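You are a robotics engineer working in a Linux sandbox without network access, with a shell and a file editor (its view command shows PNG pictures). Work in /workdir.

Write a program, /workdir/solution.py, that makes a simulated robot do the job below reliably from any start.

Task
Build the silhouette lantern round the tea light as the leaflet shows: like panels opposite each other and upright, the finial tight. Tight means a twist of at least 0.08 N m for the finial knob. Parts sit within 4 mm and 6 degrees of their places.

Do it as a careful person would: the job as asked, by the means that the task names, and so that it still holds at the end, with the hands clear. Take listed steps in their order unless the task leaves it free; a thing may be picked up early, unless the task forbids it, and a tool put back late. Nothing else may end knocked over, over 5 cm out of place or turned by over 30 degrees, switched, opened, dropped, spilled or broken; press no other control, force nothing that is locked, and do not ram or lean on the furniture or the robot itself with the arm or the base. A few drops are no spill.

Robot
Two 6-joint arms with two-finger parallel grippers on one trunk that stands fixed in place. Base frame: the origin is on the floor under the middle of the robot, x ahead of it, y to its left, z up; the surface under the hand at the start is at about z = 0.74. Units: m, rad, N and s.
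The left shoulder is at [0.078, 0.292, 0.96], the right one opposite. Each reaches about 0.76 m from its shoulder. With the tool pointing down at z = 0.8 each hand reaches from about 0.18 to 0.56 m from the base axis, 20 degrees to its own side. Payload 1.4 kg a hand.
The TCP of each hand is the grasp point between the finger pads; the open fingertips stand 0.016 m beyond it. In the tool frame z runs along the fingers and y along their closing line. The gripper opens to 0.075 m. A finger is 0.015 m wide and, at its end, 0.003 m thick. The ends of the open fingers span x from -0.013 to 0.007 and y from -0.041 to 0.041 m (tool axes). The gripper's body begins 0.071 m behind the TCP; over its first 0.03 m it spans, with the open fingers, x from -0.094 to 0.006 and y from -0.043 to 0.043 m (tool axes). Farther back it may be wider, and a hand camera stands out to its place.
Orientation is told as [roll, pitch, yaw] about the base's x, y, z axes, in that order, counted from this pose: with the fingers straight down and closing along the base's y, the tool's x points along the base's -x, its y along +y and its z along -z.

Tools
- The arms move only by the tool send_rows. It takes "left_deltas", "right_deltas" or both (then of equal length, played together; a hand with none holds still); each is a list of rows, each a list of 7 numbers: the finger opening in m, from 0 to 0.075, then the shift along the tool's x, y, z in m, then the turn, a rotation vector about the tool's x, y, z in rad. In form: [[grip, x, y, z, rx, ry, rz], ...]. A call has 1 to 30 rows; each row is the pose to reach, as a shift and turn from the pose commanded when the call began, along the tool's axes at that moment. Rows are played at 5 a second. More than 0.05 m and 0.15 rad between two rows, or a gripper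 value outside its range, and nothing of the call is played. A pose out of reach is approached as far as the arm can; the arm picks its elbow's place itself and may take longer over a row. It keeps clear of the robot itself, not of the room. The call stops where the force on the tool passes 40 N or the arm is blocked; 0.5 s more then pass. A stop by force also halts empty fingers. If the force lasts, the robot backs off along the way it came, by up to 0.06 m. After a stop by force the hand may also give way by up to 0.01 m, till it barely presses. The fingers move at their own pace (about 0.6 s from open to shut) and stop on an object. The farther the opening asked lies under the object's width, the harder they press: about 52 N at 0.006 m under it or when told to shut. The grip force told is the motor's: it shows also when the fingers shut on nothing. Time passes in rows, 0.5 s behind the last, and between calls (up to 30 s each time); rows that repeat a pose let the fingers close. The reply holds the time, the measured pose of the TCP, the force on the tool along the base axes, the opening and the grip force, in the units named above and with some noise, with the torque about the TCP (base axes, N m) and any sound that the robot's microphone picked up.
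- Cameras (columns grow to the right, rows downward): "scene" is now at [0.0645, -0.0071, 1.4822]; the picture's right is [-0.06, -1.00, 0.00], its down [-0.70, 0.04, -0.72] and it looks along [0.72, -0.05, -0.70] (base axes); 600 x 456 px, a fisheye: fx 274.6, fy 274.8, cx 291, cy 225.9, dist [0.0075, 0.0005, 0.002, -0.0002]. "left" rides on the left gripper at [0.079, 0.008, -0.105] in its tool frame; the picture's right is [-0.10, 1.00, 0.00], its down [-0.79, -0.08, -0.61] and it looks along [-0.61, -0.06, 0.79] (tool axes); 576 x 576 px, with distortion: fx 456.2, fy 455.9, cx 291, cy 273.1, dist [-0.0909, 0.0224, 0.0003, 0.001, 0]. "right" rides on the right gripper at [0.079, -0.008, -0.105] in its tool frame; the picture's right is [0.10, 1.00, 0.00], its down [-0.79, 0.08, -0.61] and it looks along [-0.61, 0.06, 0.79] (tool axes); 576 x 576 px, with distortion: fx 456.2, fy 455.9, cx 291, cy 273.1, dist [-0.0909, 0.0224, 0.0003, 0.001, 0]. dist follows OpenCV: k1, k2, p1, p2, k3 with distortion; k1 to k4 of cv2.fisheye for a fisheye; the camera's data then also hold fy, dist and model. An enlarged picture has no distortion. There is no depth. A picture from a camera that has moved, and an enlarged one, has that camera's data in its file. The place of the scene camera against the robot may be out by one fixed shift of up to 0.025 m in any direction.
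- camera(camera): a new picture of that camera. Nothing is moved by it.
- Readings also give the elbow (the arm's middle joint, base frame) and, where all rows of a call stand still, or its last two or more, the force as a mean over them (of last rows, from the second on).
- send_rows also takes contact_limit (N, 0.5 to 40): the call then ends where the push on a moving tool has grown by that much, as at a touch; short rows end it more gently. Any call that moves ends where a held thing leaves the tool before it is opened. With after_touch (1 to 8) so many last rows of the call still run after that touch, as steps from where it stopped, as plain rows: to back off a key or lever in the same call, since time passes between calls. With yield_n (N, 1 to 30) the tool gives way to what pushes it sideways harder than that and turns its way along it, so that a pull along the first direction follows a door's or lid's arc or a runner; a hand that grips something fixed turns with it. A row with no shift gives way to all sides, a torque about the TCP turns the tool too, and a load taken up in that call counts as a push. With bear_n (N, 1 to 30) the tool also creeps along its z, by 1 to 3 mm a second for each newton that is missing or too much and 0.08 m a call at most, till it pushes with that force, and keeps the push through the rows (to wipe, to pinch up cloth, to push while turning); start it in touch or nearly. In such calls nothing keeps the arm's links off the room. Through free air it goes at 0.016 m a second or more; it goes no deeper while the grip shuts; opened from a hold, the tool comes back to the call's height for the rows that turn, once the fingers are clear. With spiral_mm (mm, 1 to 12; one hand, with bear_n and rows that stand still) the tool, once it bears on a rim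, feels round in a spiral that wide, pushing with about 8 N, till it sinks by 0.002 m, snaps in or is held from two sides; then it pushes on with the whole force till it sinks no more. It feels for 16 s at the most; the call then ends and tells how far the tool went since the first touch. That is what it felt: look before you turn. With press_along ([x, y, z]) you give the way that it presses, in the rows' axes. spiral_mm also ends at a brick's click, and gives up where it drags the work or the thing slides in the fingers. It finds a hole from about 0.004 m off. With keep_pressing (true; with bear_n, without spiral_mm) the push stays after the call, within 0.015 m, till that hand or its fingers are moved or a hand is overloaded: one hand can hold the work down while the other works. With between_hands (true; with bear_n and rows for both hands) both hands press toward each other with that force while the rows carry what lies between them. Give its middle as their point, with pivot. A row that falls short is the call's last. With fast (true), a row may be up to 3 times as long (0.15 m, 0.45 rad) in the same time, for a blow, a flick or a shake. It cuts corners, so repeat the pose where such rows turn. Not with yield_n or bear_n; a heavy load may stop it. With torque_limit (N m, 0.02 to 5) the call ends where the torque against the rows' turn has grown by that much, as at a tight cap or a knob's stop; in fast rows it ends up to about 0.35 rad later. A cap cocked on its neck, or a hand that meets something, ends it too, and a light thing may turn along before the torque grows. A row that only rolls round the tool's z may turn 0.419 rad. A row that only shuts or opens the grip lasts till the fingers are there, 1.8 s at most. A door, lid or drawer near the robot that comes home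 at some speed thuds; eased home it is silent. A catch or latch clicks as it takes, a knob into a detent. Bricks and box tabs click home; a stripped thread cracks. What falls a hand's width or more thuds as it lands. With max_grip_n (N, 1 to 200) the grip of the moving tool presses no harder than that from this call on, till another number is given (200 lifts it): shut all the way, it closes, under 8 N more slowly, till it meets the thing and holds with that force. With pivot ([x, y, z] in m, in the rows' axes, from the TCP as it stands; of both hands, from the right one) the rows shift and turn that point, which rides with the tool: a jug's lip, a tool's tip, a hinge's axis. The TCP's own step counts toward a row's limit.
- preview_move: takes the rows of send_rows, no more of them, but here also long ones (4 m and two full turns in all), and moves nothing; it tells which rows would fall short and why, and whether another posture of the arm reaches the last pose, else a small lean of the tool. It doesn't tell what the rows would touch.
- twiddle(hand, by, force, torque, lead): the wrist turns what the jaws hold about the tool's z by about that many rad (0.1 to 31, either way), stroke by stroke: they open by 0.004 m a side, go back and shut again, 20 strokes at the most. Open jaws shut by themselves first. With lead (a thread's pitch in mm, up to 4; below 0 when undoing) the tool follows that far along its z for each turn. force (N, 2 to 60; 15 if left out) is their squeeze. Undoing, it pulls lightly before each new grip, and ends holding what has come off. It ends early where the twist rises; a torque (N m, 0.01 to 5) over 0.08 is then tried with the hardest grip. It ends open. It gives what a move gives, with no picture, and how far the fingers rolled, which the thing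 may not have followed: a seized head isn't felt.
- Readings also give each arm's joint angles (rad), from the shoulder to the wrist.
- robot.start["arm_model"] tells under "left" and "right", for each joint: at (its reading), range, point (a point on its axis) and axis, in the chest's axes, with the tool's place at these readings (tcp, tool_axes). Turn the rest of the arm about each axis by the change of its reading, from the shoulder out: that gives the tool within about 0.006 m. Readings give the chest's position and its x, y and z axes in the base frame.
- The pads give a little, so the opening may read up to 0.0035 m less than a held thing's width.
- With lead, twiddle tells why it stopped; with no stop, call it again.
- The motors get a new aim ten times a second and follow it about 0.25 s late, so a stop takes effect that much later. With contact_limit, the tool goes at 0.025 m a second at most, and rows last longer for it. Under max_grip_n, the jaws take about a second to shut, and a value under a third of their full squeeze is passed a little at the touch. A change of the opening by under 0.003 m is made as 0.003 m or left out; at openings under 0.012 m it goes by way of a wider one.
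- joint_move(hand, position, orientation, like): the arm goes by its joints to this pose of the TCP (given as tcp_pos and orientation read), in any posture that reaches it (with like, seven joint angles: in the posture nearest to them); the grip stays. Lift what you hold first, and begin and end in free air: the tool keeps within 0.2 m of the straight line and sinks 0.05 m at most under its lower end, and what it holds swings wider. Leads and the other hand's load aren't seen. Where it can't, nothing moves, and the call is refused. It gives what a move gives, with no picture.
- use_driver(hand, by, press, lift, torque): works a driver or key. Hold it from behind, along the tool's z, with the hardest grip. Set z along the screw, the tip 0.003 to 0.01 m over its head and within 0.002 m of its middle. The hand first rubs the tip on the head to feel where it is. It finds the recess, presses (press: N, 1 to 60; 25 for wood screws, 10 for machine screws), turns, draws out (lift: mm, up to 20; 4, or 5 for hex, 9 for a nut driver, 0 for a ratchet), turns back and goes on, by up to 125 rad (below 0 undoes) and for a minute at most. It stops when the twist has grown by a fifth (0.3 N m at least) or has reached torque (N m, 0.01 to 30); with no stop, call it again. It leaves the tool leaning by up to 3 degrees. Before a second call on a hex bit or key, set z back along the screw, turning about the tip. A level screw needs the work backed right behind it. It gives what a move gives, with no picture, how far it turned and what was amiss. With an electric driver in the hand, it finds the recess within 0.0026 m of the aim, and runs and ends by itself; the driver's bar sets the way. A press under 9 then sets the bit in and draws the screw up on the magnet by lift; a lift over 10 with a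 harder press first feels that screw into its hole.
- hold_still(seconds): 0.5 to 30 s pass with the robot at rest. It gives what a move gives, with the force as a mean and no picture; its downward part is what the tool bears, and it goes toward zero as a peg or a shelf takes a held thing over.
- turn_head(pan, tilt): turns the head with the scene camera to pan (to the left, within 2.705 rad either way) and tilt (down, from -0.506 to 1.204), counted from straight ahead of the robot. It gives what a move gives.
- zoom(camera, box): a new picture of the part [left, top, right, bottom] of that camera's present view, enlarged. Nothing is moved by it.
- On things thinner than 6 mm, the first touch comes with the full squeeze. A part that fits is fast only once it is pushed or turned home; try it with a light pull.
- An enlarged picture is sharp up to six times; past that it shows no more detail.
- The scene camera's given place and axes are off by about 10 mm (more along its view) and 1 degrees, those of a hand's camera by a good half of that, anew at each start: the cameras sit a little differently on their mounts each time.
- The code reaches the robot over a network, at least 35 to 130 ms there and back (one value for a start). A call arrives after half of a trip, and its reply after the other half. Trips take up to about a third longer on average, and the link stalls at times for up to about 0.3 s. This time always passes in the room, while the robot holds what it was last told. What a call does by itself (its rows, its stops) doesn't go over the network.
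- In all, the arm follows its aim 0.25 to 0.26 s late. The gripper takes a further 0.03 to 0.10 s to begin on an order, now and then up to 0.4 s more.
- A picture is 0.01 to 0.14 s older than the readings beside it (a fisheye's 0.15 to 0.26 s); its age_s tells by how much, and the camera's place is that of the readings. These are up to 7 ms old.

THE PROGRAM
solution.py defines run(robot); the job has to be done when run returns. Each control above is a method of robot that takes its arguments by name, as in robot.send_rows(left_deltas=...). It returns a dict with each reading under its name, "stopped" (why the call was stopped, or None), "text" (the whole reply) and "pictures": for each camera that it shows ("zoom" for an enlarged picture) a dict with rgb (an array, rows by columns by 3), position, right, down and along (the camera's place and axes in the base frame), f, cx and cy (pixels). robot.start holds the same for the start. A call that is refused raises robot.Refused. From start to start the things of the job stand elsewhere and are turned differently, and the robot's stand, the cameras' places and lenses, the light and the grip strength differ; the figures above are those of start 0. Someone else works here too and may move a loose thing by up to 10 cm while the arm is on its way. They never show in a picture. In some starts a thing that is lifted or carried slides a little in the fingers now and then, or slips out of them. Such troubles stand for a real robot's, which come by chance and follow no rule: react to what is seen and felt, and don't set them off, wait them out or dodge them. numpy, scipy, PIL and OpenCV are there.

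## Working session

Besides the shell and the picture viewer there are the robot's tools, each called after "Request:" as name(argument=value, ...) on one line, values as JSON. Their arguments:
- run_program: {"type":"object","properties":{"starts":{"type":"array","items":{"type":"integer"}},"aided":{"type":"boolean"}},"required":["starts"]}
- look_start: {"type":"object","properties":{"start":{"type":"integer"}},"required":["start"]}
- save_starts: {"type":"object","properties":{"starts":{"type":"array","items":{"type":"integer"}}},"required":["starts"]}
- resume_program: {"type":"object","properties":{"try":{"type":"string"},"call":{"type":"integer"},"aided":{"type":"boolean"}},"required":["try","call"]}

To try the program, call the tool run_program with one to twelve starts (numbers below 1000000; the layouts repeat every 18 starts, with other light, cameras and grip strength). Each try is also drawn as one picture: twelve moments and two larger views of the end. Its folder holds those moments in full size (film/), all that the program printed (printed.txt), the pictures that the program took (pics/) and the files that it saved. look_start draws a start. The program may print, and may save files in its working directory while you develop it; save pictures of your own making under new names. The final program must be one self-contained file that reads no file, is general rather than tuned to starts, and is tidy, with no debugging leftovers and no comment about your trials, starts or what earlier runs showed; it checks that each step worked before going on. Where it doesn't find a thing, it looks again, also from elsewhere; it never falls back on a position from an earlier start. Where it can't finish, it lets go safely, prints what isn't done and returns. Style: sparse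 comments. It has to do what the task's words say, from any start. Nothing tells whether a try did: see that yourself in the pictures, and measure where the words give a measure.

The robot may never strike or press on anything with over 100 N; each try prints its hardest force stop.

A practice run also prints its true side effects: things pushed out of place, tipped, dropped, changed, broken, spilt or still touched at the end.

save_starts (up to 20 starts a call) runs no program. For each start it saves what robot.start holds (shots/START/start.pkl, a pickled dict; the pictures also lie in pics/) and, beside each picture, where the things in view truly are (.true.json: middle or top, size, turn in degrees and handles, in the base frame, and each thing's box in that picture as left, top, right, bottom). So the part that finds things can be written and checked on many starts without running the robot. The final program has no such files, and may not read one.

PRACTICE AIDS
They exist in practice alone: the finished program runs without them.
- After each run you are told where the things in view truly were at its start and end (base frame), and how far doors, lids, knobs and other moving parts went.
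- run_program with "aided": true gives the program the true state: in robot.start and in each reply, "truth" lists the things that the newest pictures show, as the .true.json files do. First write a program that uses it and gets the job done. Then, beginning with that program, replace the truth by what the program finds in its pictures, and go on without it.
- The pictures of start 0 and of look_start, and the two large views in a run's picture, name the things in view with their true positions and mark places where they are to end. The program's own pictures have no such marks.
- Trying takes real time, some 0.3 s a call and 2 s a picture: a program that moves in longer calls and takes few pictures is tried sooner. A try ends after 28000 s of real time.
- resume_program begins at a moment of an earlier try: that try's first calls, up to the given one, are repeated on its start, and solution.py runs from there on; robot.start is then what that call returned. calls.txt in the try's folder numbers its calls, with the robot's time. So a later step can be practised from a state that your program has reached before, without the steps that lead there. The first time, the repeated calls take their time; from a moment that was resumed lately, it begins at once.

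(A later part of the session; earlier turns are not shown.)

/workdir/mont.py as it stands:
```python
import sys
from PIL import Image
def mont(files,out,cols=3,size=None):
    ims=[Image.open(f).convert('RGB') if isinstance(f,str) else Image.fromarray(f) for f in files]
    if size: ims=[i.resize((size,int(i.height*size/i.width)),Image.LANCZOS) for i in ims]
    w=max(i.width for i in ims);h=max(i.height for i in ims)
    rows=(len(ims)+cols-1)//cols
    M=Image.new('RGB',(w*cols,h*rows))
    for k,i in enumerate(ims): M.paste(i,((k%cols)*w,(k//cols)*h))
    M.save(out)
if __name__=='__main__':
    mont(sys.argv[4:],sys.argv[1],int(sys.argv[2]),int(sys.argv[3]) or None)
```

```bash
cd /workdir; df -h . /tmp
cat > /tmp/l.py <<'E'
import pickle,numpy as np
from scipy.spatial.transform import Rotation as Ro
np.set_printoptions(suppress=True,linewidth=200,precision=1)
log=pickle.load(open('runs/004_start0/log.pkl','rb'))
k=0
for e in log:
    if e[0]=='step' and e[1]=='left':
        h=e[1];r=e[4]
        if k<70:print((e[2]*1000),(np.array(r[h+'_tcp_pos'])-e[2])*1000,(np.array(r[h+'_orientation'])*1000).astype(int),(np.array(r[h+'_joint angles'])[[0,1,3,4,5,6]]*1000).round().astype(int),np.array(r[h+'_mean force']))
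        k+=1
E
python3 /tmp/l.py
```

```text
Filesystem      Size  Used Avail Use% Mounted on
/dev/vda        252G  1.7G   80G   3% /
/dev/vda        252G  1.7G   80G   3% /
[343.5  30.  915. ] [-24.  -10.1 -34.5] [ -26 -108   47] [ 768  497 1587  965 1632  810] [ 2.6 -2.7 -0.4]
[345.  30. 915.] [-25.4  -9.9 -34.5] [ -25 -110   46] [ 766  497 1587  965 1632  808] [ 1.9 -2.1 -0.5]
[346.5  30.  915. ] [-26.3  -9.3 -34.4] [ -25 -110   42] [ 764  497 1585  965 1632  803] [ 0.3 -0.4 -1.2]
[348.  30. 915.] [-27.4  -9.1 -34.3] [ -25 -110   42] [ 764  497 1585  965 1632  801] [-1.3  1.  -1.8]
[349.5  30.  915. ] [-27.9  -9.4 -33.8] [ -26 -112   40] [ 763  497 1581  965 1632  799] [-2.1  1.6 -1.8]
[351.  30. 915.] [-27.8 -10.1 -32.7] [ -30 -115   40] [ 763  497 1576  965 1632  798] [-1.9  1.7 -1.4]
[352.5  30.  915. ] [-28.2 -11.2 -31.1] [ -33 -119   38] [ 761  497 1571  965 1632  796] [-2.8  2.2 -1.4]
[354.  30. 915.] [-28.  -12.5 -29.4] [ -38 -124   38] [ 761  499 1564  967 1632  792] [-3.5  2.1 -1.3]
[352.5  30.  915. ] [-26.4 -12.5 -29.3] [ -38 -124   38] [ 761  497 1564  967 1634  792] [-2.6  1.8 -1.6]
[351.  30. 915.] [-24.9 -12.6 -29.2] [ -38 -124   38] [ 761  497 1564  965 1634  792] [-1.3  1.  -0.7]
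[349.5  30.  915. ] [-23.7 -12.9 -29.1] [ -38 -124   36] [ 763  497 1564  965 1634  792] [ 0.4 -0.4 -0.5]
[348.  30. 915.] [-22.8 -13.2 -29.5] [ -39 -126   35] [ 764  497 1564  965 1634  794] [ 0.7 -1.1 -0. ]
[346.5  30.  915. ] [-21.8 -13.6 -29.5] [ -38 -126   33] [ 766  497 1564  965 1634  794] [ 1.8 -1.7 -0.4]
[345.  30. 915.] [-20.4 -13.8 -29.2] [ -38 -126   33] [ 766  496 1566  965 1634  794] [ 3.  -3.   0.5]
[343.5  30.  915. ] [-20.8 -12.4 -31.1] [ -33 -121   33] [ 766  496 1573  965 1634  794] [ 3.8 -3.3  0.4]
[342.  30. 915.] [-21.  -10.8 -32.4] [ -30 -115   31] [ 768  496 1580  965 1634  794] [ 4.  -3.   0.6]
[340.5  30.  915. ] [-20.6 -10.4 -33.2] [ -26 -113   30] [ 768  496 1585  963 1634  794] [ 4.5 -3.2  0.5]
[339.  30. 915.] [-20.4 -10.2 -34.3] [ -24 -112   28] [ 771  494 1588  963 1634  794] [ 4.8 -3.5  0.4]
[337.5  30.  915. ] [-21.1  -9.7 -35.5] [ -23 -110   26] [ 773  492 1597  958 1634  794] [ 5.1 -3.9  0.4]
[336.  30. 915.] [-20.5  -9.2 -35.7] [ -22 -110   25] [ 775  489 1604  955 1634  794] [ 4.9 -3.3  0.2]
[334.5  30.  915. ] [-20.9  -9.7 -35.9] [ -22 -110   23] [ 778  485 1611  953 1634  798] [ 4.7 -3.5  0. ]
[333.  30. 915.] [-20.5 -10.1 -36.6] [ -22 -110   23] [ 782  483 1614  951 1634  799] [ 5.1 -3.7  0.1]
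[331.5  30.  915. ] [-20.6 -10.1 -36.8] [ -22 -110   23] [ 784  478 1621  948 1635  803] [ 5.  -3.4  0.1]
[330.  30. 915.] [-20.4 -10.2 -36.8] [ -22 -110   23] [ 787  476 1628  946 1635  805] [ 5.  -3.8  0. ]
[331.5  30.  915. ] [-22.  -10.1 -36.8] [ -22 -110   23] [ 787  475 1628  946 1635  805] [ 4.1 -3.4 -0.3]
[333.  30. 915.] [-23.4 -10.1 -36.7] [ -22 -110   23] [ 787  476 1627  946 1635  805] [ 2.7 -2.2 -1. ]
[334.5  30.  915. ] [-24.7 -10.  -36.7] [ -22 -110   23] [ 787  476 1627  946 1635  805] [ 1.6 -1.6 -0.6]
[336.  30. 915.] [-26.   -9.5 -36.6] [ -22 -110   25] [ 785  476 1627  946 1635  805] [ 0.7 -0.8 -1.2]
[337.5  30.  915. ] [-27.   -9.2 -36.5] [ -23 -112   24] [ 784  476 1627  946 1635  805] [-0.3 -0.1 -1.4]
[339.  30. 915.] [-27.9  -9.  -36.1] [ -23 -112   26] [ 782  476 1625  946 1635  805] [-0.7  0.4 -1.5]
[340.5  30.  915. ] [-28.2  -9.9 -35.5] [ -26 -113   26] [ 782  476 1621  946 1635  805] [-2.4  1.4 -1.8]
[342.  30. 915.] [-27.9 -11.2 -33.7] [ -32 -119   28] [ 782  476 1613  948 1635  803] [-2.4  1.1 -1.6]
[342.   31.5 915. ] [-27.7 -12.7 -33.6] [ -32 -119   28] [ 780  476 1613  946 1635  803] [-1.6  0.6 -1.3]
[342.  33. 915.] [-27.1 -13.7 -33.5] [ -31 -120   30] [ 778  476 1614  946 1635  803] [-0.6 -1.1 -0.8]
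[342.   34.5 915. ] [-26.4 -14.4 -33.5] [ -32 -120   33] [ 775  475 1614  946 1635  803] [ 0.  -1.5 -1. ]
[342.  36. 915.] [-25.4 -15.  -33.2] [ -31 -120   35] [ 773  475 1614  946 1635  801] [ 1.1 -2.5 -0.6]
[342.   37.5 915. ] [-24.6 -15.8 -33.2] [ -31 -120   35] [ 770  475 1614  946 1635  799] [ 2.3 -3.5 -0.3]
[342.  39. 915.] [-24.3 -16.9 -33.2] [ -31 -120   35] [ 768  475 1614  946 1635  798] [ 2.8 -4.4  0. ]
[342.   40.5 915. ] [-24.4 -15.8 -34.4] [ -28 -117   35] [ 764  475 1620  946 1635  792] [ 3.8 -4.7  0.6]
[342.  42. 915.] [-24.8 -15.6 -35.2] [ -24 -115   33] [ 763  471 1627  946 1635  791] [ 3.8 -5.6  0.3]
[342.   40.5 915. ] [-24.8 -14.  -35.2] [ -24 -115   35] [ 761  471 1627  946 1635  791] [ 3.  -4.2 -0.2]
[342.  39. 915.] [-24.8 -12.5 -35.1] [ -24 -115   35] [ 763  471 1625  946 1635  791] [ 2.1 -2.6 -0.5]
[342.   37.5 915. ] [-25.  -11.3 -35.1] [ -25 -115   33] [ 763  471 1625  946 1635  792] [ 1.  -1.2 -1. ]
[342.  36. 915.] [-25.4 -10.4 -34.8] [ -25 -115   32] [ 764  471 1625  946 1635  792] [ 0.3 -0.5 -0.9]
[342.   34.5 915. ] [-25.5  -9.2 -34.7] [ -26 -115   31] [ 764  471 1625  946 1635  792] [-0.   0.  -1.2]
[342.  33. 915.] [-25.8  -8.2 -34.5] [ -26 -115   30] [ 766  471 1623  946 1635  792] [-1.5  1.6 -1.9]
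[342.   31.5 915. ] [-24.9  -7.9 -33.6] [ -28 -119   30] [ 768  471 1620  946 1635  792] [-2.   2.3 -2. ]
[342.  30. 915.] [-24.2  -7.4 -32.7] [ -31 -122   30] [ 768  473 1614  946 1635  792] [-1.9  2.9 -1.3]
[342.   28.5 915. ] [-22.2  -8.1 -30.3] [ -38 -129   31] [ 768  473 1604  948 1635  792] [-2.6  3.2 -1.8]
[342.  27. 915.] [-22.5  -7.7 -29.7] [ -40 -129   28] [ 771  473 1602  948 1635  792] [-2.1  3.7 -1.3]
[342.   25.5 915. ] [-20.7  -7.9 -27.7] [ -45 -135   30] [ 771  473 1593  948 1635  794] [-2.9  4.1 -1.3]
[342.  24. 915.] [-21.3  -8.4 -26.8] [ -47 -138   26] [ 775  473 1590  949 1635  794] [-3.2  4.4 -1.7]
[342.   22.5 915. ] [-21.   -9.2 -24.7] [ -50 -140   26] [ 778  473 1581  953 1635  798] [-3.3  5.2 -1.4]
[342.  21. 915.] [-20.6  -8.4 -24.3] [ -53 -141   26] [ 780  476 1576  955 1635  799] [-3.5  5.  -1.1]
[342.   19.5 915. ] [-20.1  -8.9 -24. ] [ -53 -141   26] [ 782  482 1566  958 1635  801] [-3.8  5.2 -1.2]
[342.  18. 915.] [-20.3  -9.  -24.2] [ -53 -140   26] [ 785  485 1562  960 1635  803] [-3.9  5.  -1.2]
[342.   19.5 915. ] [-20.  -10.9 -23.7] [ -54 -141   26] [ 785  485 1560  960 1637  803] [-2.8  3.8 -0.4]
[342.  21. 915.] [-20.  -12.4 -23.7] [ -54 -141   26] [ 785  485 1560  960 1637  803] [-1.9  2.5  0. ]
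[342.   22.5 915. ] [-19.9 -13.7 -23.7] [ -54 -141   26] [ 785  483 1560  960 1637  803] [-0.2  1.1  0.4]
[342.  24. 915.] [-19.8 -14.5 -23.6] [ -54 -141   28] [ 784  483 1560  960 1637  803] [-0.1  0.1  0.9]
[342.   25.5 915. ] [-19.6 -15.7 -23.7] [ -53 -141   28] [ 784  483 1562  960 1637  803] [ 1.4 -1.6  0.8]
[342.  27. 915.] [-19.7 -16.3 -24.6] [ -51 -139   29] [ 782  483 1564  960 1637  803] [ 2.  -2.4  1. ]
[342.   28.5 915. ] [-21.  -16.  -26.4] [ -45 -134   29] [ 780  483 1573  960 1637  803] [ 2.  -2.6  1. ]
[342.  30. 915.] [-22.3 -15.8 -28. ] [ -42 -131   28] [ 780  483 1580  960 1637  801] [ 2.4 -3.2  0.8]
[342.   30.  916.5] [-22.3 -15.7 -29.5] [ -42 -131   30] [ 780  483 1580  960 1637  801] [ 1.4 -2.5  0.5]
[342.  30. 918.] [-22.3 -15.6 -31. ] [ -42 -131   30] [ 780  483 1580  960 1637  801] [ 2.  -2.5  0.2]
[342.   30.  919.5] [-22.3 -15.5 -32.5] [ -40 -131   30] [ 778  482 1580  960 1637  801] [ 1.8 -2.5 -0.2]
[342.  30. 921.] [-22.3 -15.4 -33.9] [ -40 -131   30] [ 778  482 1580  960 1637  801] [ 1.8 -1.8 -0.7]
[342.   30.  922.5] [-23.3 -14.6 -35.2] [ -37 -128   28] [ 778  482 1580  965 1637  801] [ 1.2 -1.5 -1.1]
[342.  30. 924.] [-24.3 -13.5 -36.4] [ -33 -122   28] [ 778  482 1580  972 1637  801] [ 1.5 -1.8 -1. ]
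```

```bash
cd /workdir; cat > /tmp/l.py <<'E'
import pickle,numpy as np
from scipy.spatial.transform import Rotation as Ro
np.set_printoptions(suppress=True,linewidth=200,precision=1)
R0=np.diag([-1.,1,-1])
def rot(o): return Ro.from_euler('xyz',o).as_matrix()@R0
log=pickle.load(open('runs/004_start0/log.pkl','rb'))
std=set(log[1][4].keys())
for e in log:
    if e[0]=='go':
        h=e[1];r=e[4]
        print(h[0],(e[2]*1000).round(),(np.array(r[h+'_tcp_pos'])-e[2])*1000,(Ro.from_matrix(rot(r[h+'_orientation'])@e[3].T).as_rotvec()*1000).astype(int),(np.array(r[h+'_joint angles'])[[0,1,3,4,5,6]]).round(2).tolist(),r['stopped'],[ (k,r[k]) for k in r if k not in std and 'allow' not in k])
E
python3 /tmp/l.py
```

```text
l [280. 450. 970.] [-7.  -3.7  0.4] [ 0 18  9] [-0.51, 0.11, 1.76, 1.3, 1.58, -0.5] None []
r [ 280. -450.  970.] [-2.6  3.4 -1.9] [-1 17 -6] [-0.51, 0.12, 1.75, 1.29, 1.58, -0.5] None []
l [280. 450. 970.] [-6.7 -3.4  0.6] [-1 17 10] [-0.52, 0.11, 1.75, 1.3, 1.58, -0.5] None []
l [280. 450. 970.] [-6.5 -3.2  0.8] [-1 17 10] [-0.52, 0.11, 1.75, 1.3, 1.58, -0.5] None []
l [280. 450. 970.] [-6.3 -2.8  0.7] [ 0 16  9] [-0.52, 0.11, 1.75, 1.3, 1.58, -0.5] None []
l [340.  11. 915.] [-1.4  2.1  3.9] [-22  -1 -11] [0.74, 0.67, 1.17, 1.31, 1.59, 0.64] None []
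l [357.  43. 976.] [ -5.1 -14.1 -24.9] [  -8 -118  -47] [0.68, 0.72, 0.97, 1.5, 1.57, 0.64] None [('left hand out of reach, approached as far as the arm can', 'row 2 (row 2: joint 4 at its end (1 is at the shoulder); short by 0.01 m and 0.035 rad)')]
l [329.  10. 921.] [ -7.7 -13.1 -39. ] [ 11 -40 -58] [0.85, 0.66, 1.33, 1.16, 1.74, 0.84] None []
l [346.  35. 924.] [ -5.3 -13.5 -39.1] [ 28 -65 -32] [0.71, 0.64, 1.36, 1.12, 1.56, 0.59] None []
l [330.  43. 975.] [-10.3 -12.7 -46.1] [ 13 -42 -21] [0.81, 0.61, 1.24, 1.32, 1.64, 0.19] None []
l [341.  57. 960.] [-10.3 -16.4 -38.2] [  8 -47 -32] [0.81, 0.6, 1.28, 1.27, 1.67, 0.0] None []
l [372.  39. 941.] [-11.1 -11.4 -24.2] [ -22 -137  -99] [0.75, 0.86, 0.87, 1.5, 1.63, 0.05] None [('left hand out of reach, approached as far as the arm can', 'row 3 (row 3: joint 4 at its end (1 is at the shoulder); short by 0.008 m and 0.052 rad)')]
l [325.  57. 969.] [-14.7  -8.7 -29. ] [-22 -99 -53] [0.82, 0.44, 1.44, 1.2, 1.65, 0.04] None []
l [409.  35. 929.] [-29.1 -13.5 -15. ] [ -55 -147   46] [0.81, 0.9, 0.81, 1.51, 1.66, -0.63] None [('left hand out of reach, approached as far as the arm can', 'row 7 (row 7: joint 4 at its end (1 is at the shoulder); short by 0.013 m and 0.105 rad)')]
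l [400.  93. 959.] [-30.2  -8.3 -23.8] [ -19 -136   42] [0.7, 0.42, 1.49, 1.12, 1.58, -0.84] None []
l [375.  85. 948.] [-29.3  -9.4 -32.9] [ -27 -111   40] [0.77, 0.39, 1.62, 1.04, 1.59, -0.85] None []
l [368.  30. 926.] [-23.3 -10.5 -21.4] [ -60 -134   24] [0.9, 0.78, 1.09, 1.38, 1.71, -0.64] None []
l [382.  17. 946.] [-27.8  -8.5 -31.8] [ -10 -126    0] [0.61, 0.54, 1.44, 1.1, 1.4, 1.31] None []
l [371. -18. 944.] [-26.2 -11.  -17.3] [ -62 -142   11] [0.76, 0.65, 1.17, 1.31, 1.57, 1.51] None []
l [354.   8. 978.] [-29.1 -10.3 -27.4] [ -18 -137   38] [0.71, 0.39, 1.5, 1.13, 1.49, 1.48] None []
l [400.  -2. 967.] [-29.6  -8.8 -14.8] [ -38 -169   38] [0.65, 0.79, 0.86, 1.52, 1.45, 1.26] None []
l [342.  30. 915.] [-22.8 -10.3 -34.5] [ -23 -108   51] [0.77, 0.5, 1.59, 0.96, 1.63, 0.82] None []
l [280. 450. 970.] [-40.7 -13.6 -55. ] [ -22 -136   36] [-0.61, -0.1, 2.16, 0.98, 1.48, -0.57] None []
r [ 280. -450.  970.] [-0.5  0.5  0. ] [-4  5 -4] [-0.51, 0.12, 1.74, 1.28, 1.58, -0.51] None []
r [ 280. -450.  970.] [-0.6  0.2  0. ] [-2  3 -4] [-0.52, 0.12, 1.74, 1.28, 1.58, -0.51] None []
r [ 280. -450.  970.] [-0.8  0.3  0. ] [-2  5 -4] [-0.52, 0.12, 1.74, 1.28, 1.58, -0.51] None []
r [365.  60. 969.] [ -28.8 -187.3    0.6] [  54 -114  -20] [0.5, 0.5, 1.28, 1.51, 1.57, 0.43] None [('right hand out of reach, approached as far as the arm can', 'row 12 (row 12: joint 4 at its end (1 is at the shoulder); short by 0.015 m and 0.017 rad)')]
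r [363.  -2. 951.] [ -31.8 -183.5   -6.6] [ 19 -67 -37] [0.26, 0.34, 1.6, 1.3, 1.41, 0.34] None []
r [362.  68. 916.] [ -31.8 -185.9    2.1] [ 49 -75 -24] [0.54, 0.48, 1.5, 1.28, 1.61, 0.54] None []
r [354.  35. 922.] [ -28.1 -182.5   -4.7] [ 21 -77 -41] [0.42, 0.28, 1.76, 1.07, 1.48, 0.38] None []
r [330.  14. 950.] [ -25.3 -178.6   -8.7] [ 57 -90 -57] [0.56, 0.14, 1.82, 1.12, 1.63, -0.17] None []
r [350. -11. 930.] [ -30.1 -182.3   -3.7] [ 28 -83 -40] [0.36, 0.14, 1.88, 1.04, 1.46, -0.23] None []
r [368.   2. 941.] [ -31.1 -184.3   -2.2] [  61 -102  -43] [0.39, 0.28, 1.66, 1.19, 1.48, -0.23] None []
r [353.   0. 952.] [ -29.9 -185.4   -6.3] [ 29 -79 -49] [0.39, 0.21, 1.73, 1.19, 1.45, -0.28] None []
r [379.  20. 971.] [ -35.7 -186.4   -0.9] [ 64 -94 -53] [0.64, 0.28, 1.59, 1.3, 1.75, -0.78] None []
r [350. -15. 955.] [ -33.3 -183.2   -3.3] [ 30 -83 -38] [0.58, -0.05, 2.01, 1.0, 1.71, -0.87] None []
r [392. -15. 915.] [ -31.4 -182.6   -1.4] [  39 -104  -39] [0.41, 0.25, 1.8, 1.09, 1.48, -1.2] None []
r [386.  25. 940.] [ -31.2 -184.     0.6] [ 64 -92 -25] [0.65, 0.32, 1.65, 1.2, 1.77, -0.93] None []
r [335.  50. 979.] [ -33.2 -184.4   -5.6] [ 23 -79  -7] [0.4, -0.01, 1.88, 1.12, 1.46, 1.15] None []
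r [346.   9. 975.] [ -34.8 -185.2   -8.1] [ 33 -95 -38] [0.2, 0.04, 1.88, 1.14, 1.34, 0.92] None []
r [335.  57. 955.] [ -31.8 -182.4   -3.7] [ 44 -64 -20] [0.46, -0.02, 1.97, 1.0, 1.54, 1.26] None []
r [365.  41. 957.] [ -32.9 -184.2   -2.6] [  31 -100  -34] [0.31, 0.26, 1.67, 1.24, 1.4, 1.02] None []
r [342.  30. 915.] [ -28.1 -182.    -6.2] [ 40 -64 -56] [0.45, 0.19, 1.89, 0.98, 1.56, 0.51] None []
r [ 280. -450.  970.] [ -46.9 -179.2  -27.9] [ 23 -85 -40] [-1.03, 0.46, 1.4, 1.26, 1.48, -0.98] None []
```

```bash
mkdir -p /workdir/src /workdir/dev; cd /workdir
cat > src/a_geom.py <<'E'
import numpy as np
from scipy import ndimage as ndi
from scipy.spatial.transform import Rotation

MM = 0.001
DEG = np.pi / 180
EX, EY, EZ = np.eye(3)
DOWN = np.diag([-1.0, 1.0, -1.0])


class Failed(Exception):
    pass


# ---------------------------------------------------------------- geometry

def unit(v):
    return v / np.linalg.norm(v, axis=-1, keepdims=True)


def turn(w):
    a = np.sqrt(w[0] ** 2 + w[1] ** 2 + w[2] ** 2)
    if a < 1e-12:
        return np.eye(3)
    k = np.array([[0, -w[2], w[1]], [w[2], 0, -w[0]], [-w[1], w[0], 0]]) / a
    return np.eye(3) + np.sin(a) * k + (1 - np.cos(a)) * k @ k


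def turn_of(R):
    return Rotation.from_matrix(R[:3, :3]).as_rotvec()


def pose(p=(0, 0, 0), R=None):
    T = np.eye(4)
    T[:3, 3] = p
    if R is not None:
        T[:3, :3] = R
    return T


def twist(x):
    return pose(x[:3], turn(x[3:6]))


def twist_of(T):
    return np.r_[T[:3, 3], turn_of(T)]


def inv(T):
    return pose(-T[:3, :3].T @ T[:3, 3], T[:3, :3].T)


def apply(T, P):
    return np.asarray(P, float) @ T[:3, :3].T + T[:3, 3]


def gap(A, B):
    """Shift and turn from pose A to pose B, in the outer frame."""
    return np.r_[B[:3, 3] - A[:3, 3], turn_of(B[:3, :3] @ A[:3, :3].T)]


def nudged(T, d):
    d = np.r_[d, np.zeros(6 - len(d))]
    return pose(T[:3, 3] + d[:3], turn(d[3:]) @ T[:3, :3])


def jacobian(fn, x, step=1e-6):
    y = fn(x)
    return y, np.stack([(fn(x + step * e) - y) / step for e in np.eye(len(x))], -1)


def wrap(a, period=2 * np.pi):
    return (a + period / 2) % period - period / 2
E
cat > dev/trk.py <<'E'
import sys; sys.path.insert(0,'/workdir')
exec(open('/workdir/src/a_geom.py').read())
import pickle
from PIL import Image, ImageDraw
from scipy.optimize import least_squares
np.set_printoptions(suppress=True,linewidth=200,precision=2)
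class View:
    def __init__(s,p):
        s.rgb=p['rgb']; s.f=p['f']; s.c=np.array([p['cx'],p['cy']])
        R=np.array([p['right'],p['down'],p['along']]).T
        u,_,vt=np.linalg.svd(R); s.T=pose(p['position'],u@vt)
        s.img=[ndi.gaussian_filter(np.sqrt(s.rgb[...,k].astype(np.float32)+4),0.8) for k in range(3)]
    def px(s,P): return P[...,:2]/P[...,2:]*s.f+s.c
    def at(s,uv): return np.stack([ndi.map_coordinates(c,[uv[...,1],uv[...,0]],order=1,mode='nearest') for c in s.img],-1)
def seg(a,b,n,side,pol):
    a=np.array(a,float);b=np.array(b,float)
    t=((np.arange(n)+.5)/n*0.84+.08)[:,None]
    return np.c_[a+(b-a)*t,np.tile(unit(b-a),(n,1)),np.tile(side,(n,1)),np.tile(pol,(n,1))]
def square(c,h,n,pol):
    out=[]
    for d in(EX,EY,-EX,-EY):
        e=np.cross(EZ,d); out.append(seg(c+h*d-h*e,c+h*d+h*e,n,d,pol))
    return np.vstack(out)
def circ(c,r,n,pol):
    a=np.arange(n)*2*np.pi/n; d=np.c_[np.cos(a),np.sin(a),0*a]
    return np.c_[c+r*d,np.cross(EZ,d),d,np.tile(pol,(n,1))]
def normals(v,T,E):
    P=apply(T,E[:,:3]);u=v.px(P);t=unit(v.px(P+E[:,3:6]@T[:3,:3].T*1e-4)-u);n=np.c_[-t[:,1],t[:,0]]
    sd=v.px(P+E[:,6:9]@T[:3,:3].T*1e-4)-u
    return u,n*np.sign((n*sd).sum(1))[:,None],t
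def resp(v,u,n,t,pol,rng,step=0.5):
    s=np.arange(-rng-1,rng+1.01,step)
    g=sum(v.at(u[:,None]+s[None,:,None]*n[:,None]+k*t[:,None]) for k in(-1.5,0,1.5))/3
    k=int(round(1/step)); d=(g[:,2*k:]-g[:,:-2*k])
    r=np.where(np.abs(pol).sum(1)[:,None]>0,(d*pol[:,None]).sum(2),np.linalg.norm(d,axis=2))
    return s[k:-k],r
def search(v,T,E,rng):
    u,n,t=normals(v,T,E); s,r=resp(v,u,n,t,E[:,9:12],rng)
    i=np.argmax((r*np.exp(-.5*(s/rng)**2))[:,1:-1],1)+1;k=np.arange(len(u))
    a,b,c=r[k,i-1],r[k,i],r[k,i+1]
    off=s[i]+0.5*np.clip(0.5*(a-c)/np.minimum(a-2*b+c,-1e-6),-1,1)
    ok=(b>0.25)&(u>3).all(1)&(u<np.array(v.rgb.shape[1::-1])-4).all(1)
    return u+off[:,None]*n,n,ok
def coarse(v,T,E,R=90,step=3):
    u,n,t=normals(v,T,E)
    G=[np.stack(np.gradient(ndi.gaussian_filter(c,2.5))[::-1],-1) for c in v.img]; G=np.stack(G,2)
    sh=np.stack(np.meshgrid(np.arange(-R,R+1,step),np.arange(-R,R+1,step)),-1).reshape(-1,2)
    q=np.round(u[None]+sh[:,None]).astype(int);H,W=v.rgb.shape[:2]
    g=G[q[...,1].clip(0,H-1),q[...,0].clip(0,W-1)]
    d=(g*n[None,:,None]).sum(-1);pol=E[:,9:12]
    r=np.where(np.abs(pol).sum(1)>0,(d*pol).sum(-1),np.linalg.norm(d,axis=-1))
    return sh[np.argmax(np.clip(r,0,0.3).sum(1))]
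def fit(v,T,E,rngs=(14,10,6,4,3,2)):
    for rng in rngs:
        q,n,ok=search(v,T,E,rng)
        f=lambda x:((v.px(apply(T@twist(x),E[ok,:3]))-q[ok])*n[ok]).sum(1)
        r=least_squares(f,np.zeros(6),loss='cauchy',f_scale=rng/6,x_scale=1e-3)
        T=T@twist(r.x)
    return T,q,n,ok,r.fun
def draw(v,pts,scale=1,cols=((255,0,0),(0,255,255),(255,255,0)),gamma=.7):
    im=Image.fromarray((255*(v.rgb/255)**gamma).astype(np.uint8)).resize((int(v.rgb.shape[1]*scale),int(v.rgb.shape[0]*scale)),Image.BICUBIC);d=ImageDraw.Draw(im)
    for P,c in zip(pts,cols):
        for x,y in (P+.5)*scale: d.ellipse([x-1,y-1,x+1,y+1],fill=c)
    return np.array(im)
E
cat > dev/ba.py <<'E'
exec(open('/workdir/dev/trk.py').read())
from mont import mont
L=np.ones(3)/3**.5; N=np.zeros(3); Y=unit(np.array([1,.3,-1.]))
def base(g):
    top,sp,sh,ro,ri,rz=g
    E=[square(np.zeros(3),top,14,N)]+[square(np.array([a*sp,b*sp,0]),sh,5,L) for a in(1,-1) for b in(1,-1)]
    return np.vstack(E+[circ(EZ*rz,ro,40,N),circ(EZ*rz,ri,40,N)])
g0=np.array([.054,.036,.0064,.022,.0197,.007])
obs=[];ims=[]
for st,B in((0,[.372,.03,.774]),(4,[.372,-.07,.774])):
    log=pickle.load(open(f'/workdir/runs/004_start{st}/log.pkl','rb'))
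    for e in log[1:]:
        if e[0]!='pic': last=e; continue
        if e[2] is None or e[2][0]==0: continue
        v=View(e[3]);T=inv(v.T)@pose(B);E=base(g0)
        u=v.px(T[:3,3])
        if not((u>100)&(u<500)).all(): continue
        sh=coarse(v,T,E[::2]);T[:2,3]+=sh/v.f*T[2,3]
        T,q,n,ok,r=fit(v,T,E)
        good=(np.abs(r)<1).sum()
        if good>120: obs.append(dict(st=st,h=e[1],f=v.f,c=v.c,Tn=v.T,T=T,q=q,n=n,ok=ok,r=last[4],tag=last[0],B=B,cmd=pose(last[2],last[3])))
        if last[0]=='go' and len(ims)<6: ims.append(draw(v,[v.px(apply(T,E[:,:3])),q[ok]]))
        print(good,end=' ')
pickle.dump(obs,open('/tmp/obs.pkl','wb'))
mont(ims,'/tmp/a.png',3,500)
E
python3 dev/ba.py
```

```text
169 176 168 166 180 178 178 179 169 176 173 166 177 176 180 180 160 159 161 162 165 164 163 164 161 160 163 161 161 161 159 161 160 160 161 163 164 163 161 163 163 163 159 165 155 155 157 157 160 161 160 157 163 159 160 159 159 161 161 164 161 164 161 162 160 141 131 129 118 188 180 171 169 174 177 167 167 173 176 172 176 165 176 156 155 170 175 174 175 168 170 169 170 169 168 169 168 167 164 164 163 163 165 165 164 168 166 168 165 166 167 167 167 168 163 168 167 164 166 166 164 170 170 169 170 171 168 169 168 169 170 169 169 164 163 163 166 168 171 177 150 173 166 184 186 181 185 198 176 185 172 
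```

View /tmp/a.png

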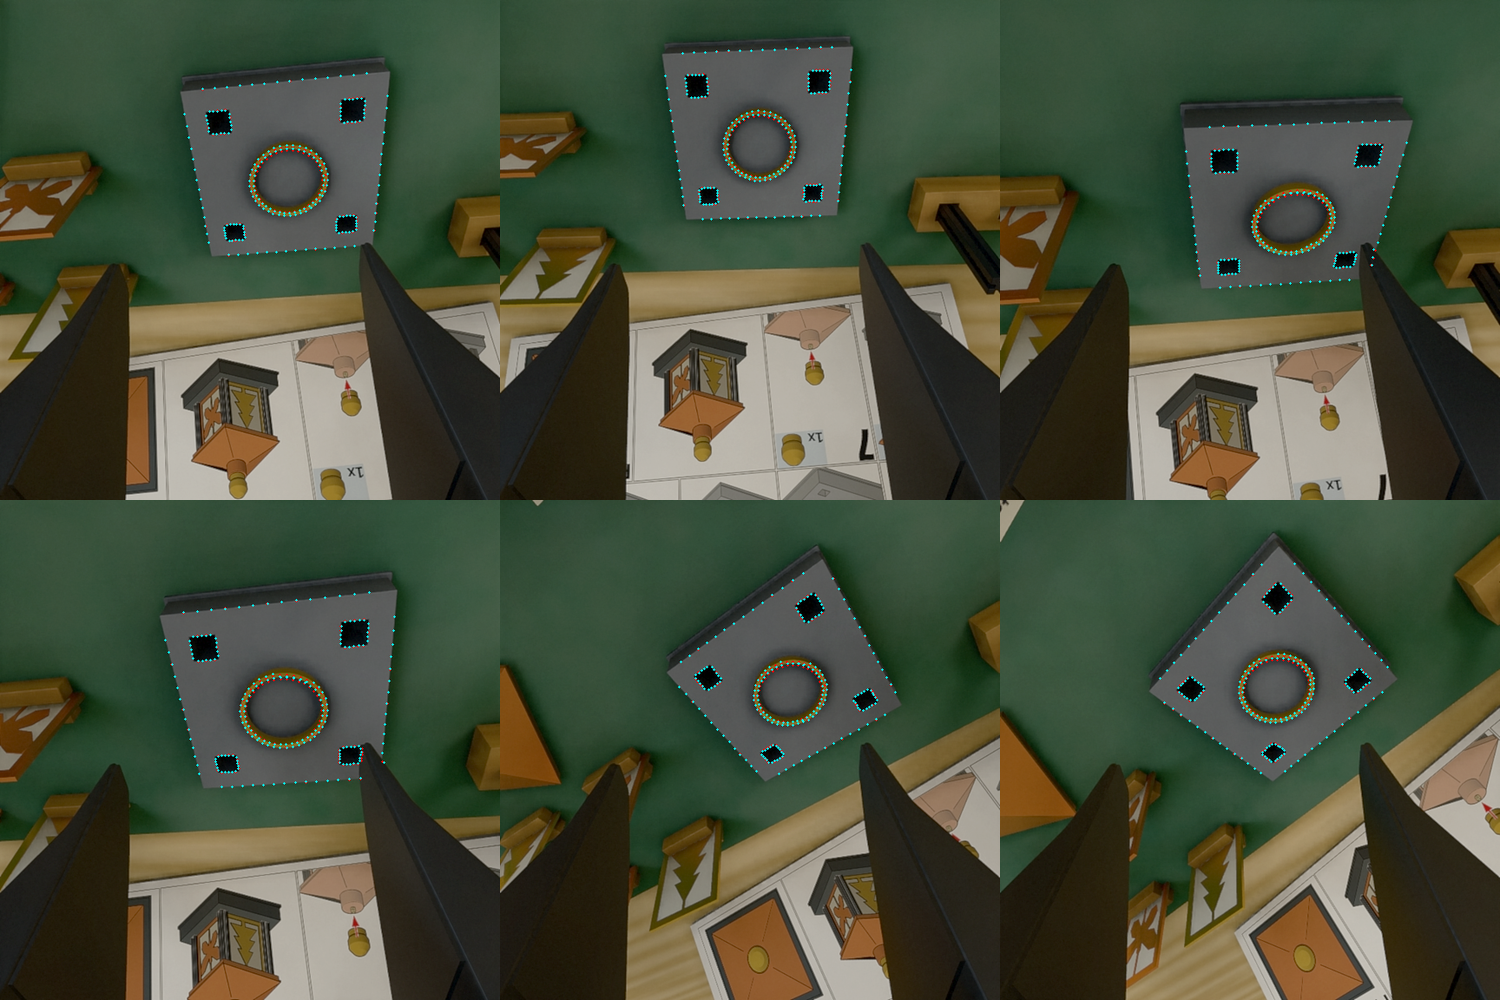

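```bash
cd /workdir; cat > dev/ba2.py <<'E'
exec(open('/workdir/dev/trk.py').read())
src=open('/workdir/dev/ba.py').read(); exec(src[src.index('L=np.ones'):src.index('obs=[]')])
obs=pickle.load(open('/tmp/obs.pkl','rb'))
E0=base(g0)
def use(o):
    c=inv(o['T'])[:3,3]; facing=((c-E0[:,:3])*E0[:,6:9]).sum(1)
    ok=o['ok'].copy(); n=len(E0)
    ok[n-80:n-40]&=facing[n-80:n-40]<0; ok[n-40:]&=facing[n-40:]>0
    return ok
for st in(0,4):
  for h in('left','right'):
    O=[o for o in obs if o['st']==st and o['h']==h and o['tag']=='go']
    U=[use(o) for o in O]
    def f(x):
        g=g0.copy();g[1:]+=x[:5];E=base(g);out=[]
        for i,o in enumerate(O):
            P=apply(o['T']@twist(x[8+6*i:14+6*i]),E[U[i],:3])
            u=(P[:,:2]/P[:,2:]*(1+x[5])+x[6:8])*o['f']+o['c']
            out.append(((u-o['q'][U[i]])*o['n'][U[i]]).sum(1))
        return np.concatenate(out)
    r=least_squares(f,np.zeros(8+6*len(O)),loss='cauchy',f_scale=.2,x_scale=1e-3,max_nfev=30)
    C=np.sqrt(np.diag(np.linalg.inv(r.jac.T@r.jac)))*.15
    print(st,h,len(O),(g0[1:]+r.x[:5])*1000,'f%,cx,cy(mrad)',r.x[5]*100,r.x[6:8]*1000,'+-',C[5]*100,C[6:8]*1000,'med',np.median(abs(r.fun)))
E
python3 dev/ba2.py
```

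```text
0 left 17 [36.01  6.18 22.62 20.26  6.29] f%,cx,cy(mrad) 0.03928269648235892 [-0.05 -0.64] +- 0.262045855330351 [0.4  1.93] med 0.07779524474867627
0 right 7 [35.99  6.01 22.6  20.17  6.44] f%,cx,cy(mrad) 0.705614020501057 [ 7.48 18.4 ] +- 1.5093284558119737 [ 3.37 11.15] med 0.11577632093995063
4 left 17 [36.04  6.26 22.6  20.37  6.32] f%,cx,cy(mrad) 0.09799944305197805 [-0.05 -0.55] +- 0.18972348695306487 [0.44 1.49] med 0.07158371702089214
4 right 13 [35.97  6.08 22.71 20.2   6.4 ] f%,cx,cy(mrad) -0.06699119118186588 [0.87 1.64] +- 0.4357308585567778 [0.95 2.59] med 0.07599742613179349
```

```bash
cd /workdir; cat > dev/kin.py <<'E'
exec(open('/workdir/dev/trk.py').read())
J=[0,1,3,4,5,6]
def rot(o): return Rotation.from_euler('xyz',o).as_matrix()@DOWN
class Kin:
    def __init__(s,start,h):
        m=start['arm_model'][h]; c=np.array(start['chest position'])
        s.at=np.array(m['at'])[J]; s.pt=np.array(m['point'])[J]+c; s.ax=unit(np.array(m['axis'])[J]); s.rng=np.array(m['range'])[J]
        u,_,vt=np.linalg.svd(np.array(m['tool_axes']).T); s.T0=pose(np.array(m['tcp'])+c,u@vt)
    def fk(s,q,jac=False):
        T=np.eye(4);A=[];P=[]
        for a,p,d in zip(s.ax,s.pt,q-s.at):
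            A.append(T[:3,:3]@a);P.append(apply(T,p));R=turn(a*d);T=T@pose(p-R@p,R)
        T=T@s.T0
        if not jac: return T
        A=np.array(A);return T,np.r_[np.cross(A,T[:3,3]-np.array(P)).T,A.T]
    def ik(s,T,q):
        q=np.array(q,float)
        for _ in range(40):
            F,Jm=s.fk(q,True);e=gap(F,T)
            if abs(e).max()<1e-6:break
            q+=np.clip(np.linalg.solve(Jm.T@Jm+1e-6*np.eye(6),Jm.T@e),-.3,.3)
        return q,abs(e).max()
E
cat > /tmp/l.py <<'E'
exec(open('/workdir/dev/kin.py').read())
obs=pickle.load(open('/tmp/obs.pkl','rb'))
for st in (0,4):
  start=pickle.load(open(f'/workdir/shots/{st}/start.pkl','rb'))
  for h in('left','right'):
    K=Kin(start,h)
    O=[o for o in obs if o['st']==st and o['h']==h]
    for o in O:
        r=o['r'];o['Tt']=pose(r[h+'_tcp_pos'],rot(r[h+'_orientation']));o['qr']=np.array(r[h+'_joint angles'])[J]
        o['Tc']=pose(np.array(o['B'])+[0,0,.001])@inv(o['T'])
    print(st,h)
    for o in O[:17:2]:
        print('  fk-read',gap(K.fk(o['qr']),o['Tt'])*1000,' mount',twist_of(inv(o['Tt'])@o['Tn'])*1000,' true-nom(cam frame)',twist_of(inv(o['Tn'])@o['Tc'])*1000)
K=Kin(pickle.load(open(f'/workdir/shots/0/start.pkl','rb')),'left')
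for pitch in(0,-5,5,10,20):
  out=[]
  for r in np.arange(.25,.62,.05):
    best=0
    for z in np.arange(.76,1.15,.002):
        q,e=K.ik(pose([.06+r,.3,z],turn(EY*-pitch*DEG)@DOWN),[0,.6,1.3,1.2,1.57,0])
        if e<1e-4 and (q>K.rng[:,0]).all() and (q<K.rng[:,1]).all(): best=z
    out.append(f'{r:.2f}:{best:.3f}')
  print('fingers lean outward',pitch,*out)
E
python3 /tmp/l.py
```

```text
0 left
  fk-read [ 0.18  0.09 -0.34  0.06  0.9   0.05]  mount [  79.93    8.32 -105.28 -496.41 -548.29 1602.75]  true-nom(cam frame) [  -7.27  -12.38    8.38  -19.68   47.75 -101.06]
  fk-read [ 0.08 -0.31 -0.23  0.4  -0.22  0.7 ]  mount [  79.62    8.88 -105.41 -496.07 -548.71 1603.09]  true-nom(cam frame) [  -8.13  -12.61    7.7    -7.8    51.04 -100.07]
  fk-read [ 0.46 -0.02  0.52 -0.12 -1.85  1.33]  mount [  80.16    8.23 -105.32 -496.09 -548.42 1603.91]  true-nom(cam frame) [  -9.46  -16.69    9.93  -36.91   54.08 -101.56]
  fk-read [ 0.38 -0.02 -0.41 -0.81  0.28 -0.12]  mount [  80.36    7.85 -106.2  -495.74 -547.49 1602.31]  true-nom(cam frame) [ -9.68 -18.52  12.02 -50.9   54.19 -88.2 ]
  fk-read [-0.17 -0.26 -0.18  0.8   0.69 -0.42]  mount [  80.41    7.38 -105.48 -496.13 -548.74 1604.68]  true-nom(cam frame) [-11.26 -12.91  12.76 -39.88  71.87 -89.13]
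  fk-read [ 0.44 -0.24  0.13 -0.71 -0.93 -0.76]  mount [  79.8     6.84 -105.6  -496.59 -546.47 1603.84]  true-nom(cam frame) [-12.37 -14.28   9.04 -35.74  74.54 -80.72]
  fk-read [ 0.38 -0.12  0.23 -0.95 -0.57 -0.82]  mount [  79.35    8.45 -105.17 -496.03 -548.32 1602.33]  true-nom(cam frame) [ -6.5  -12.73   6.16 -14.44  43.   -86.35]
  fk-read [ 0.24  0.27 -0.89  2.19  2.61  1.83]  mount [  79.33    8.83 -105.63 -495.1  -549.05 1602.99]  true-nom(cam frame) [ -6.94 -12.37   5.92  -7.66  49.49 -90.54]
  fk-read [ 0.36 -0.04  0.08 -0.33 -0.12  1.67]  mount [  79.77    8.58 -105.27 -496.44 -548.78 1604.13]  true-nom(cam frame) [  -6.94  -11.27    6.68  -10.83   51.15 -102.79]
0 right
  fk-read [ 0.23 -0.2  -0.21 -1.16  0.51  2.  ]  mount [  79.67   -8.06 -104.25 -533.25 -485.1  1415.95]  true-nom(cam frame) [  0.06  22.71 -28.91  48.09 -19.23  28.05]
  fk-read [ 0.04 -0.2  -0.    0.17 -2.19 -0.21]  mount [  79.14   -8.15 -104.57 -532.47 -483.56 1416.63]  true-nom(cam frame) [-3.65  7.23 -7.23 -2.13 -4.53 23.23]
  fk-read [ 0.19 -0.17 -0.08  1.29 -1.26  0.4 ]  mount [  79.23   -7.87 -104.28 -531.87 -483.77 1417.41]  true-nom(cam frame) [-1.2   7.82 -6.99  3.19  3.07 18.09]
  fk-read [ 0.05  0.05 -0.19 -1.17 -0.86  1.18]  mount [  79.81   -7.78 -104.45 -533.99 -484.35 1417.17]  true-nom(cam frame) [-2.45  3.98 -5.3  -8.21 -2.71 20.27]
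4 left
  fk-read [-0.31 -0.17  0.12 -0.45  0.41 -2.07]  mount [  79.68    7.25 -106.02 -498.92 -535.92 1601.45]  true-nom(cam frame) [ 11.95  -2.72  -2.76  -8.04 -37.58  64.41]
  fk-read [ 0.14  0.16 -0.4   0.94  1.03 -0.76]  mount [  79.03    6.99 -105.41 -499.05 -545.96 1600.36]  true-nom(cam frame) [ 12.55  -3.61  -3.22   1.51 -33.66  74.65]
  fk-read [ 0.2   0.02 -0.36  0.22 -0.96  0.48]  mount [  78.43    7.52 -104.83 -496.28 -545.69 1602.42]  true-nom(cam frame) [ 11.78  -3.25  -3.28   5.18 -33.37  65.28]
  fk-read [ 0.19  0.3  -0.15 -0.46 -0.06  0.29]  mount [  79.72    7.41 -106.69 -485.58 -535.93 1603.27]  true-nom(cam frame) [ 10.16  -2.69  -3.64  -2.46 -34.83  72.33]
  fk-read [-0.25 -0.08 -0.01  0.65  1.24  0.84]  mount [  79.31    8.59 -106.34 -488.91 -546.49 1607.87]  true-nom(cam frame) [ 10.46   0.61  -3.74  13.07 -41.89  63.38]
  fk-read [-0.25  0.02 -0.5   0.08 -0.49 -1.62]  mount [  78.13    8.22 -105.22 -494.92 -545.48 1600.72]  true-nom(cam frame) [ 12.29  -2.18  -5.37  16.05 -50.    57.01]
  fk-read [-0.11  0.16 -0.23  0.3   2.35  0.33]  mount [  79.67    7.03 -105.01 -498.17 -547.64 1600.61]  true-nom(cam frame) [ 13.2   -5.17  -3.48 -11.43 -33.76  75.11]
  fk-read [ 0.37  0.16 -0.04  0.04  0.66  1.36]  mount [  79.58    6.88 -105.07 -497.87 -548.56 1600.71]  true-nom(cam frame) [ 13.53  -5.54  -3.51 -14.98 -35.07  73.47]
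  fk-read [-0.16  0.37 -0.23  0.55 -0.45  1.18]  mount [  78.8     6.83 -104.89 -497.8  -546.5  1602.37]  true-nom(cam frame) [ 13.25  -2.98  -3.69   2.38 -30.95  71.82]
4 right
  fk-read [ 0.36 -0.16 -0.56 -1.    1.26 -0.8 ]  mount [  79.4    -7.71 -104.73 -533.86 -482.36 1415.33]  true-nom(cam frame) [-8.19 -2.64 -3.11 -6.13 49.46 15.17]
  fk-read [ 0.09  0.15 -0.29 -0.65 -1.16  0.69]  mount [  78.84   -7.48 -104.67 -534.43 -483.42 1414.66]  true-nom(cam frame) [-6.72  1.21 -5.51 13.55 45.77 10.26]
  fk-read [-0.29  0.09 -0.23  1.09  1.73  0.18]  mount [  79.02   -7.46 -104.59 -534.56 -483.76 1413.99]  true-nom(cam frame) [ -4.5   -4.81  -2.85 -25.16  34.34  10.84]
  fk-read [-0.21  0.31 -0.27  1.07  0.81  1.39]  mount [  78.96   -7.55 -104.74 -533.44 -482.59 1414.4 ]  true-nom(cam frame) [ -6.39  -4.43  -3.46 -33.93  35.43   4.72]
  fk-read [-0.18  0.21 -0.17  1.3  -1.01 -1.22]  mount [  78.82   -8.11 -104.55 -535.15 -483.4  1413.08]  true-nom(cam frame) [ -4.04  -7.04  -0.27 -42.63  21.41   0.57]
  fk-read [-0.25  0.31 -0.25 -0.35  0.9  -0.79]  mount [  78.91   -8.1  -104.38 -535.85 -484.47 1412.71]  true-nom(cam frame) [ -0.84  -4.48  -2.33 -41.93  -3.53 -25.17]
  fk-read [ 0.29  0.22 -0.11 -0.01 -1.08  1.82]  mount [  79.56   -7.42 -104.53 -534.11 -481.99 1414.3 ]  true-nom(cam frame) [-11.     2.39  -5.23  22.17  57.61  12.83]
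fingers lean outward 0 0.25:1.032 0.30:1.022 0.35:1.002 0.40:0.966 0.45:0.904 0.50:0.000 0.55:0.000 0.60:0.000
fingers lean outward -5 0.25:1.014 0.30:1.000 0.35:0.974 0.40:0.932 0.45:0.852 0.50:0.000 0.55:0.000 0.60:0.000
fingers lean outward 5 0.25:1.052 0.30:1.046 0.35:1.028 0.40:0.998 0.45:0.946 0.50:0.832 0.55:0.000 0.60:0.000
fingers lean outward 10 0.25:1.072 0.30:1.068 0.35:1.054 0.40:1.028 0.45:0.984 0.50:0.900 0.55:0.000 0.60:0.000
fingers lean outward 20 0.25:1.114 0.30:1.114 0.35:1.104 0.40:1.084 0.45:1.048 0.50:0.990 0.55:0.882 0.60:0.000
```

```bash
cd /workdir
sed -i 's/g0=np.array(\[.054,.036,.0064,.022,.0197,.007\])/g0=np.array([.054,.036,.0062,.0226,.0203,.0063])/; s/T,q,n,ok,r=fit(v,T,E)/T,q,n,ok,r=fit(v,T,E[:136]);fa=((inv(T)[:3,3]-E[:,:3])*E[:,6:9]).sum(1);E=E[np.r_[np.ones(136,bool),fa[136:176]<0,fa[176:]>0]];T,q,n,ok,r=fit(v,T,E,(2,2))/' dev/ba.py; python3 dev/ba.py >/dev/null
cat > dev/kfit.py <<'E'
exec(open('/workdir/dev/kin.py').read())
obs=pickle.load(open('/tmp/obs.pkl','rb'))
def load(st,h):
    start=pickle.load(open(f'/workdir/shots/{st}/start.pkl','rb'));K=Kin(start,h)
    O=[o for o in obs if o['st']==st and o['h']==h]
    for o in O:
        r=o['r'];o['Tt']=pose(r[h+'_tcp_pos'],rot(r[h+'_orientation']));o['qr']=np.array(r[h+'_joint angles'])[J]
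        o['Tc']=pose(np.array(o['B'])+[0,0,.001])@inv(o['T'])
    M=twist(np.median([twist_of(inv(o['Tt'])@o['Tn']) for o in O],0))
    for o in O:
        o['q']=K.ik(o['Tn']@inv(M),o['qr'])[0];o['qt']=K.ik(o['Tt'],o['qr'])[0]
    return K,M,O
if __name__=='__main__':
  for st in(0,4):
    K,M,O=load(st,'left')
    def res(x,o): 
        T=K.fk(o['q']+x[:6])@M@twist(x[6:12]); g=gap(T@o['T'],o['Tc']@o['T']); return g*[1,1,1,.15,.15,.15]
    G=[o for o in O if o['tag']=='go']
    r=least_squares(lambda x:np.r_[np.concatenate([res(x,o) for o in G]),x[9:]*.05],np.zeros(12),x_scale=1e-2)
    print(st,'offs',r.x[:6]*1000,'mount',r.x[6:]*1000,'rms',r.fun[:-3].reshape(-1,6).std(0)*1000/[1,1,1,.15,.15,.15])
    X=M@twist(r.x[6:]);np.set_printoptions(precision=0)
    for o in (O if st==4 else G)[:40]:
        qt=K.ik(o['Tc']@inv(X),o['q'])[0]
        print(o['tag'],(o['q']*1000).astype(int),'true-read',((qt-o['q'])*1000).round().astype(int),'cam-tcp',((o['q']-o['qt'])*1000).round().astype(int),'mom',np.array(o['r']['left_mean force']))
    np.set_printoptions(precision=2)
E
python3 dev/kfit.py
```

```text
0 offs [ -5.03 -22.74  64.05 -65.54 -17.59 103.08] mount [  3.18  -7.32   2.46 -10.71   3.86   3.  ] rms [1.38 0.91 1.29 4.04 6.1  3.6 ]
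go [ 743  671 1169 1305 1591  641] true-read [ -9 -28  73 -69 -20 100] cam-tcp [ 1  0  1 -1  0  1] mom [-5.  5. -2.]Traceback (most recent call last):
  File "/workdir/dev/kfit.py", line 24, in <module>
    print(o['tag'],(o['q']*1000).astype(int),'true-read',((qt-o['q'])*1000).round().astype(int),'cam-tcp',((o['q']-o['qt'])*1000).round().astype(int),'mom',np.array(o['r']['left_mean force']))
                                                                                                                                                                     ~~~~~~^^^^^^^^^^^^^^^^^^^
KeyError: 'left_mean force'
```

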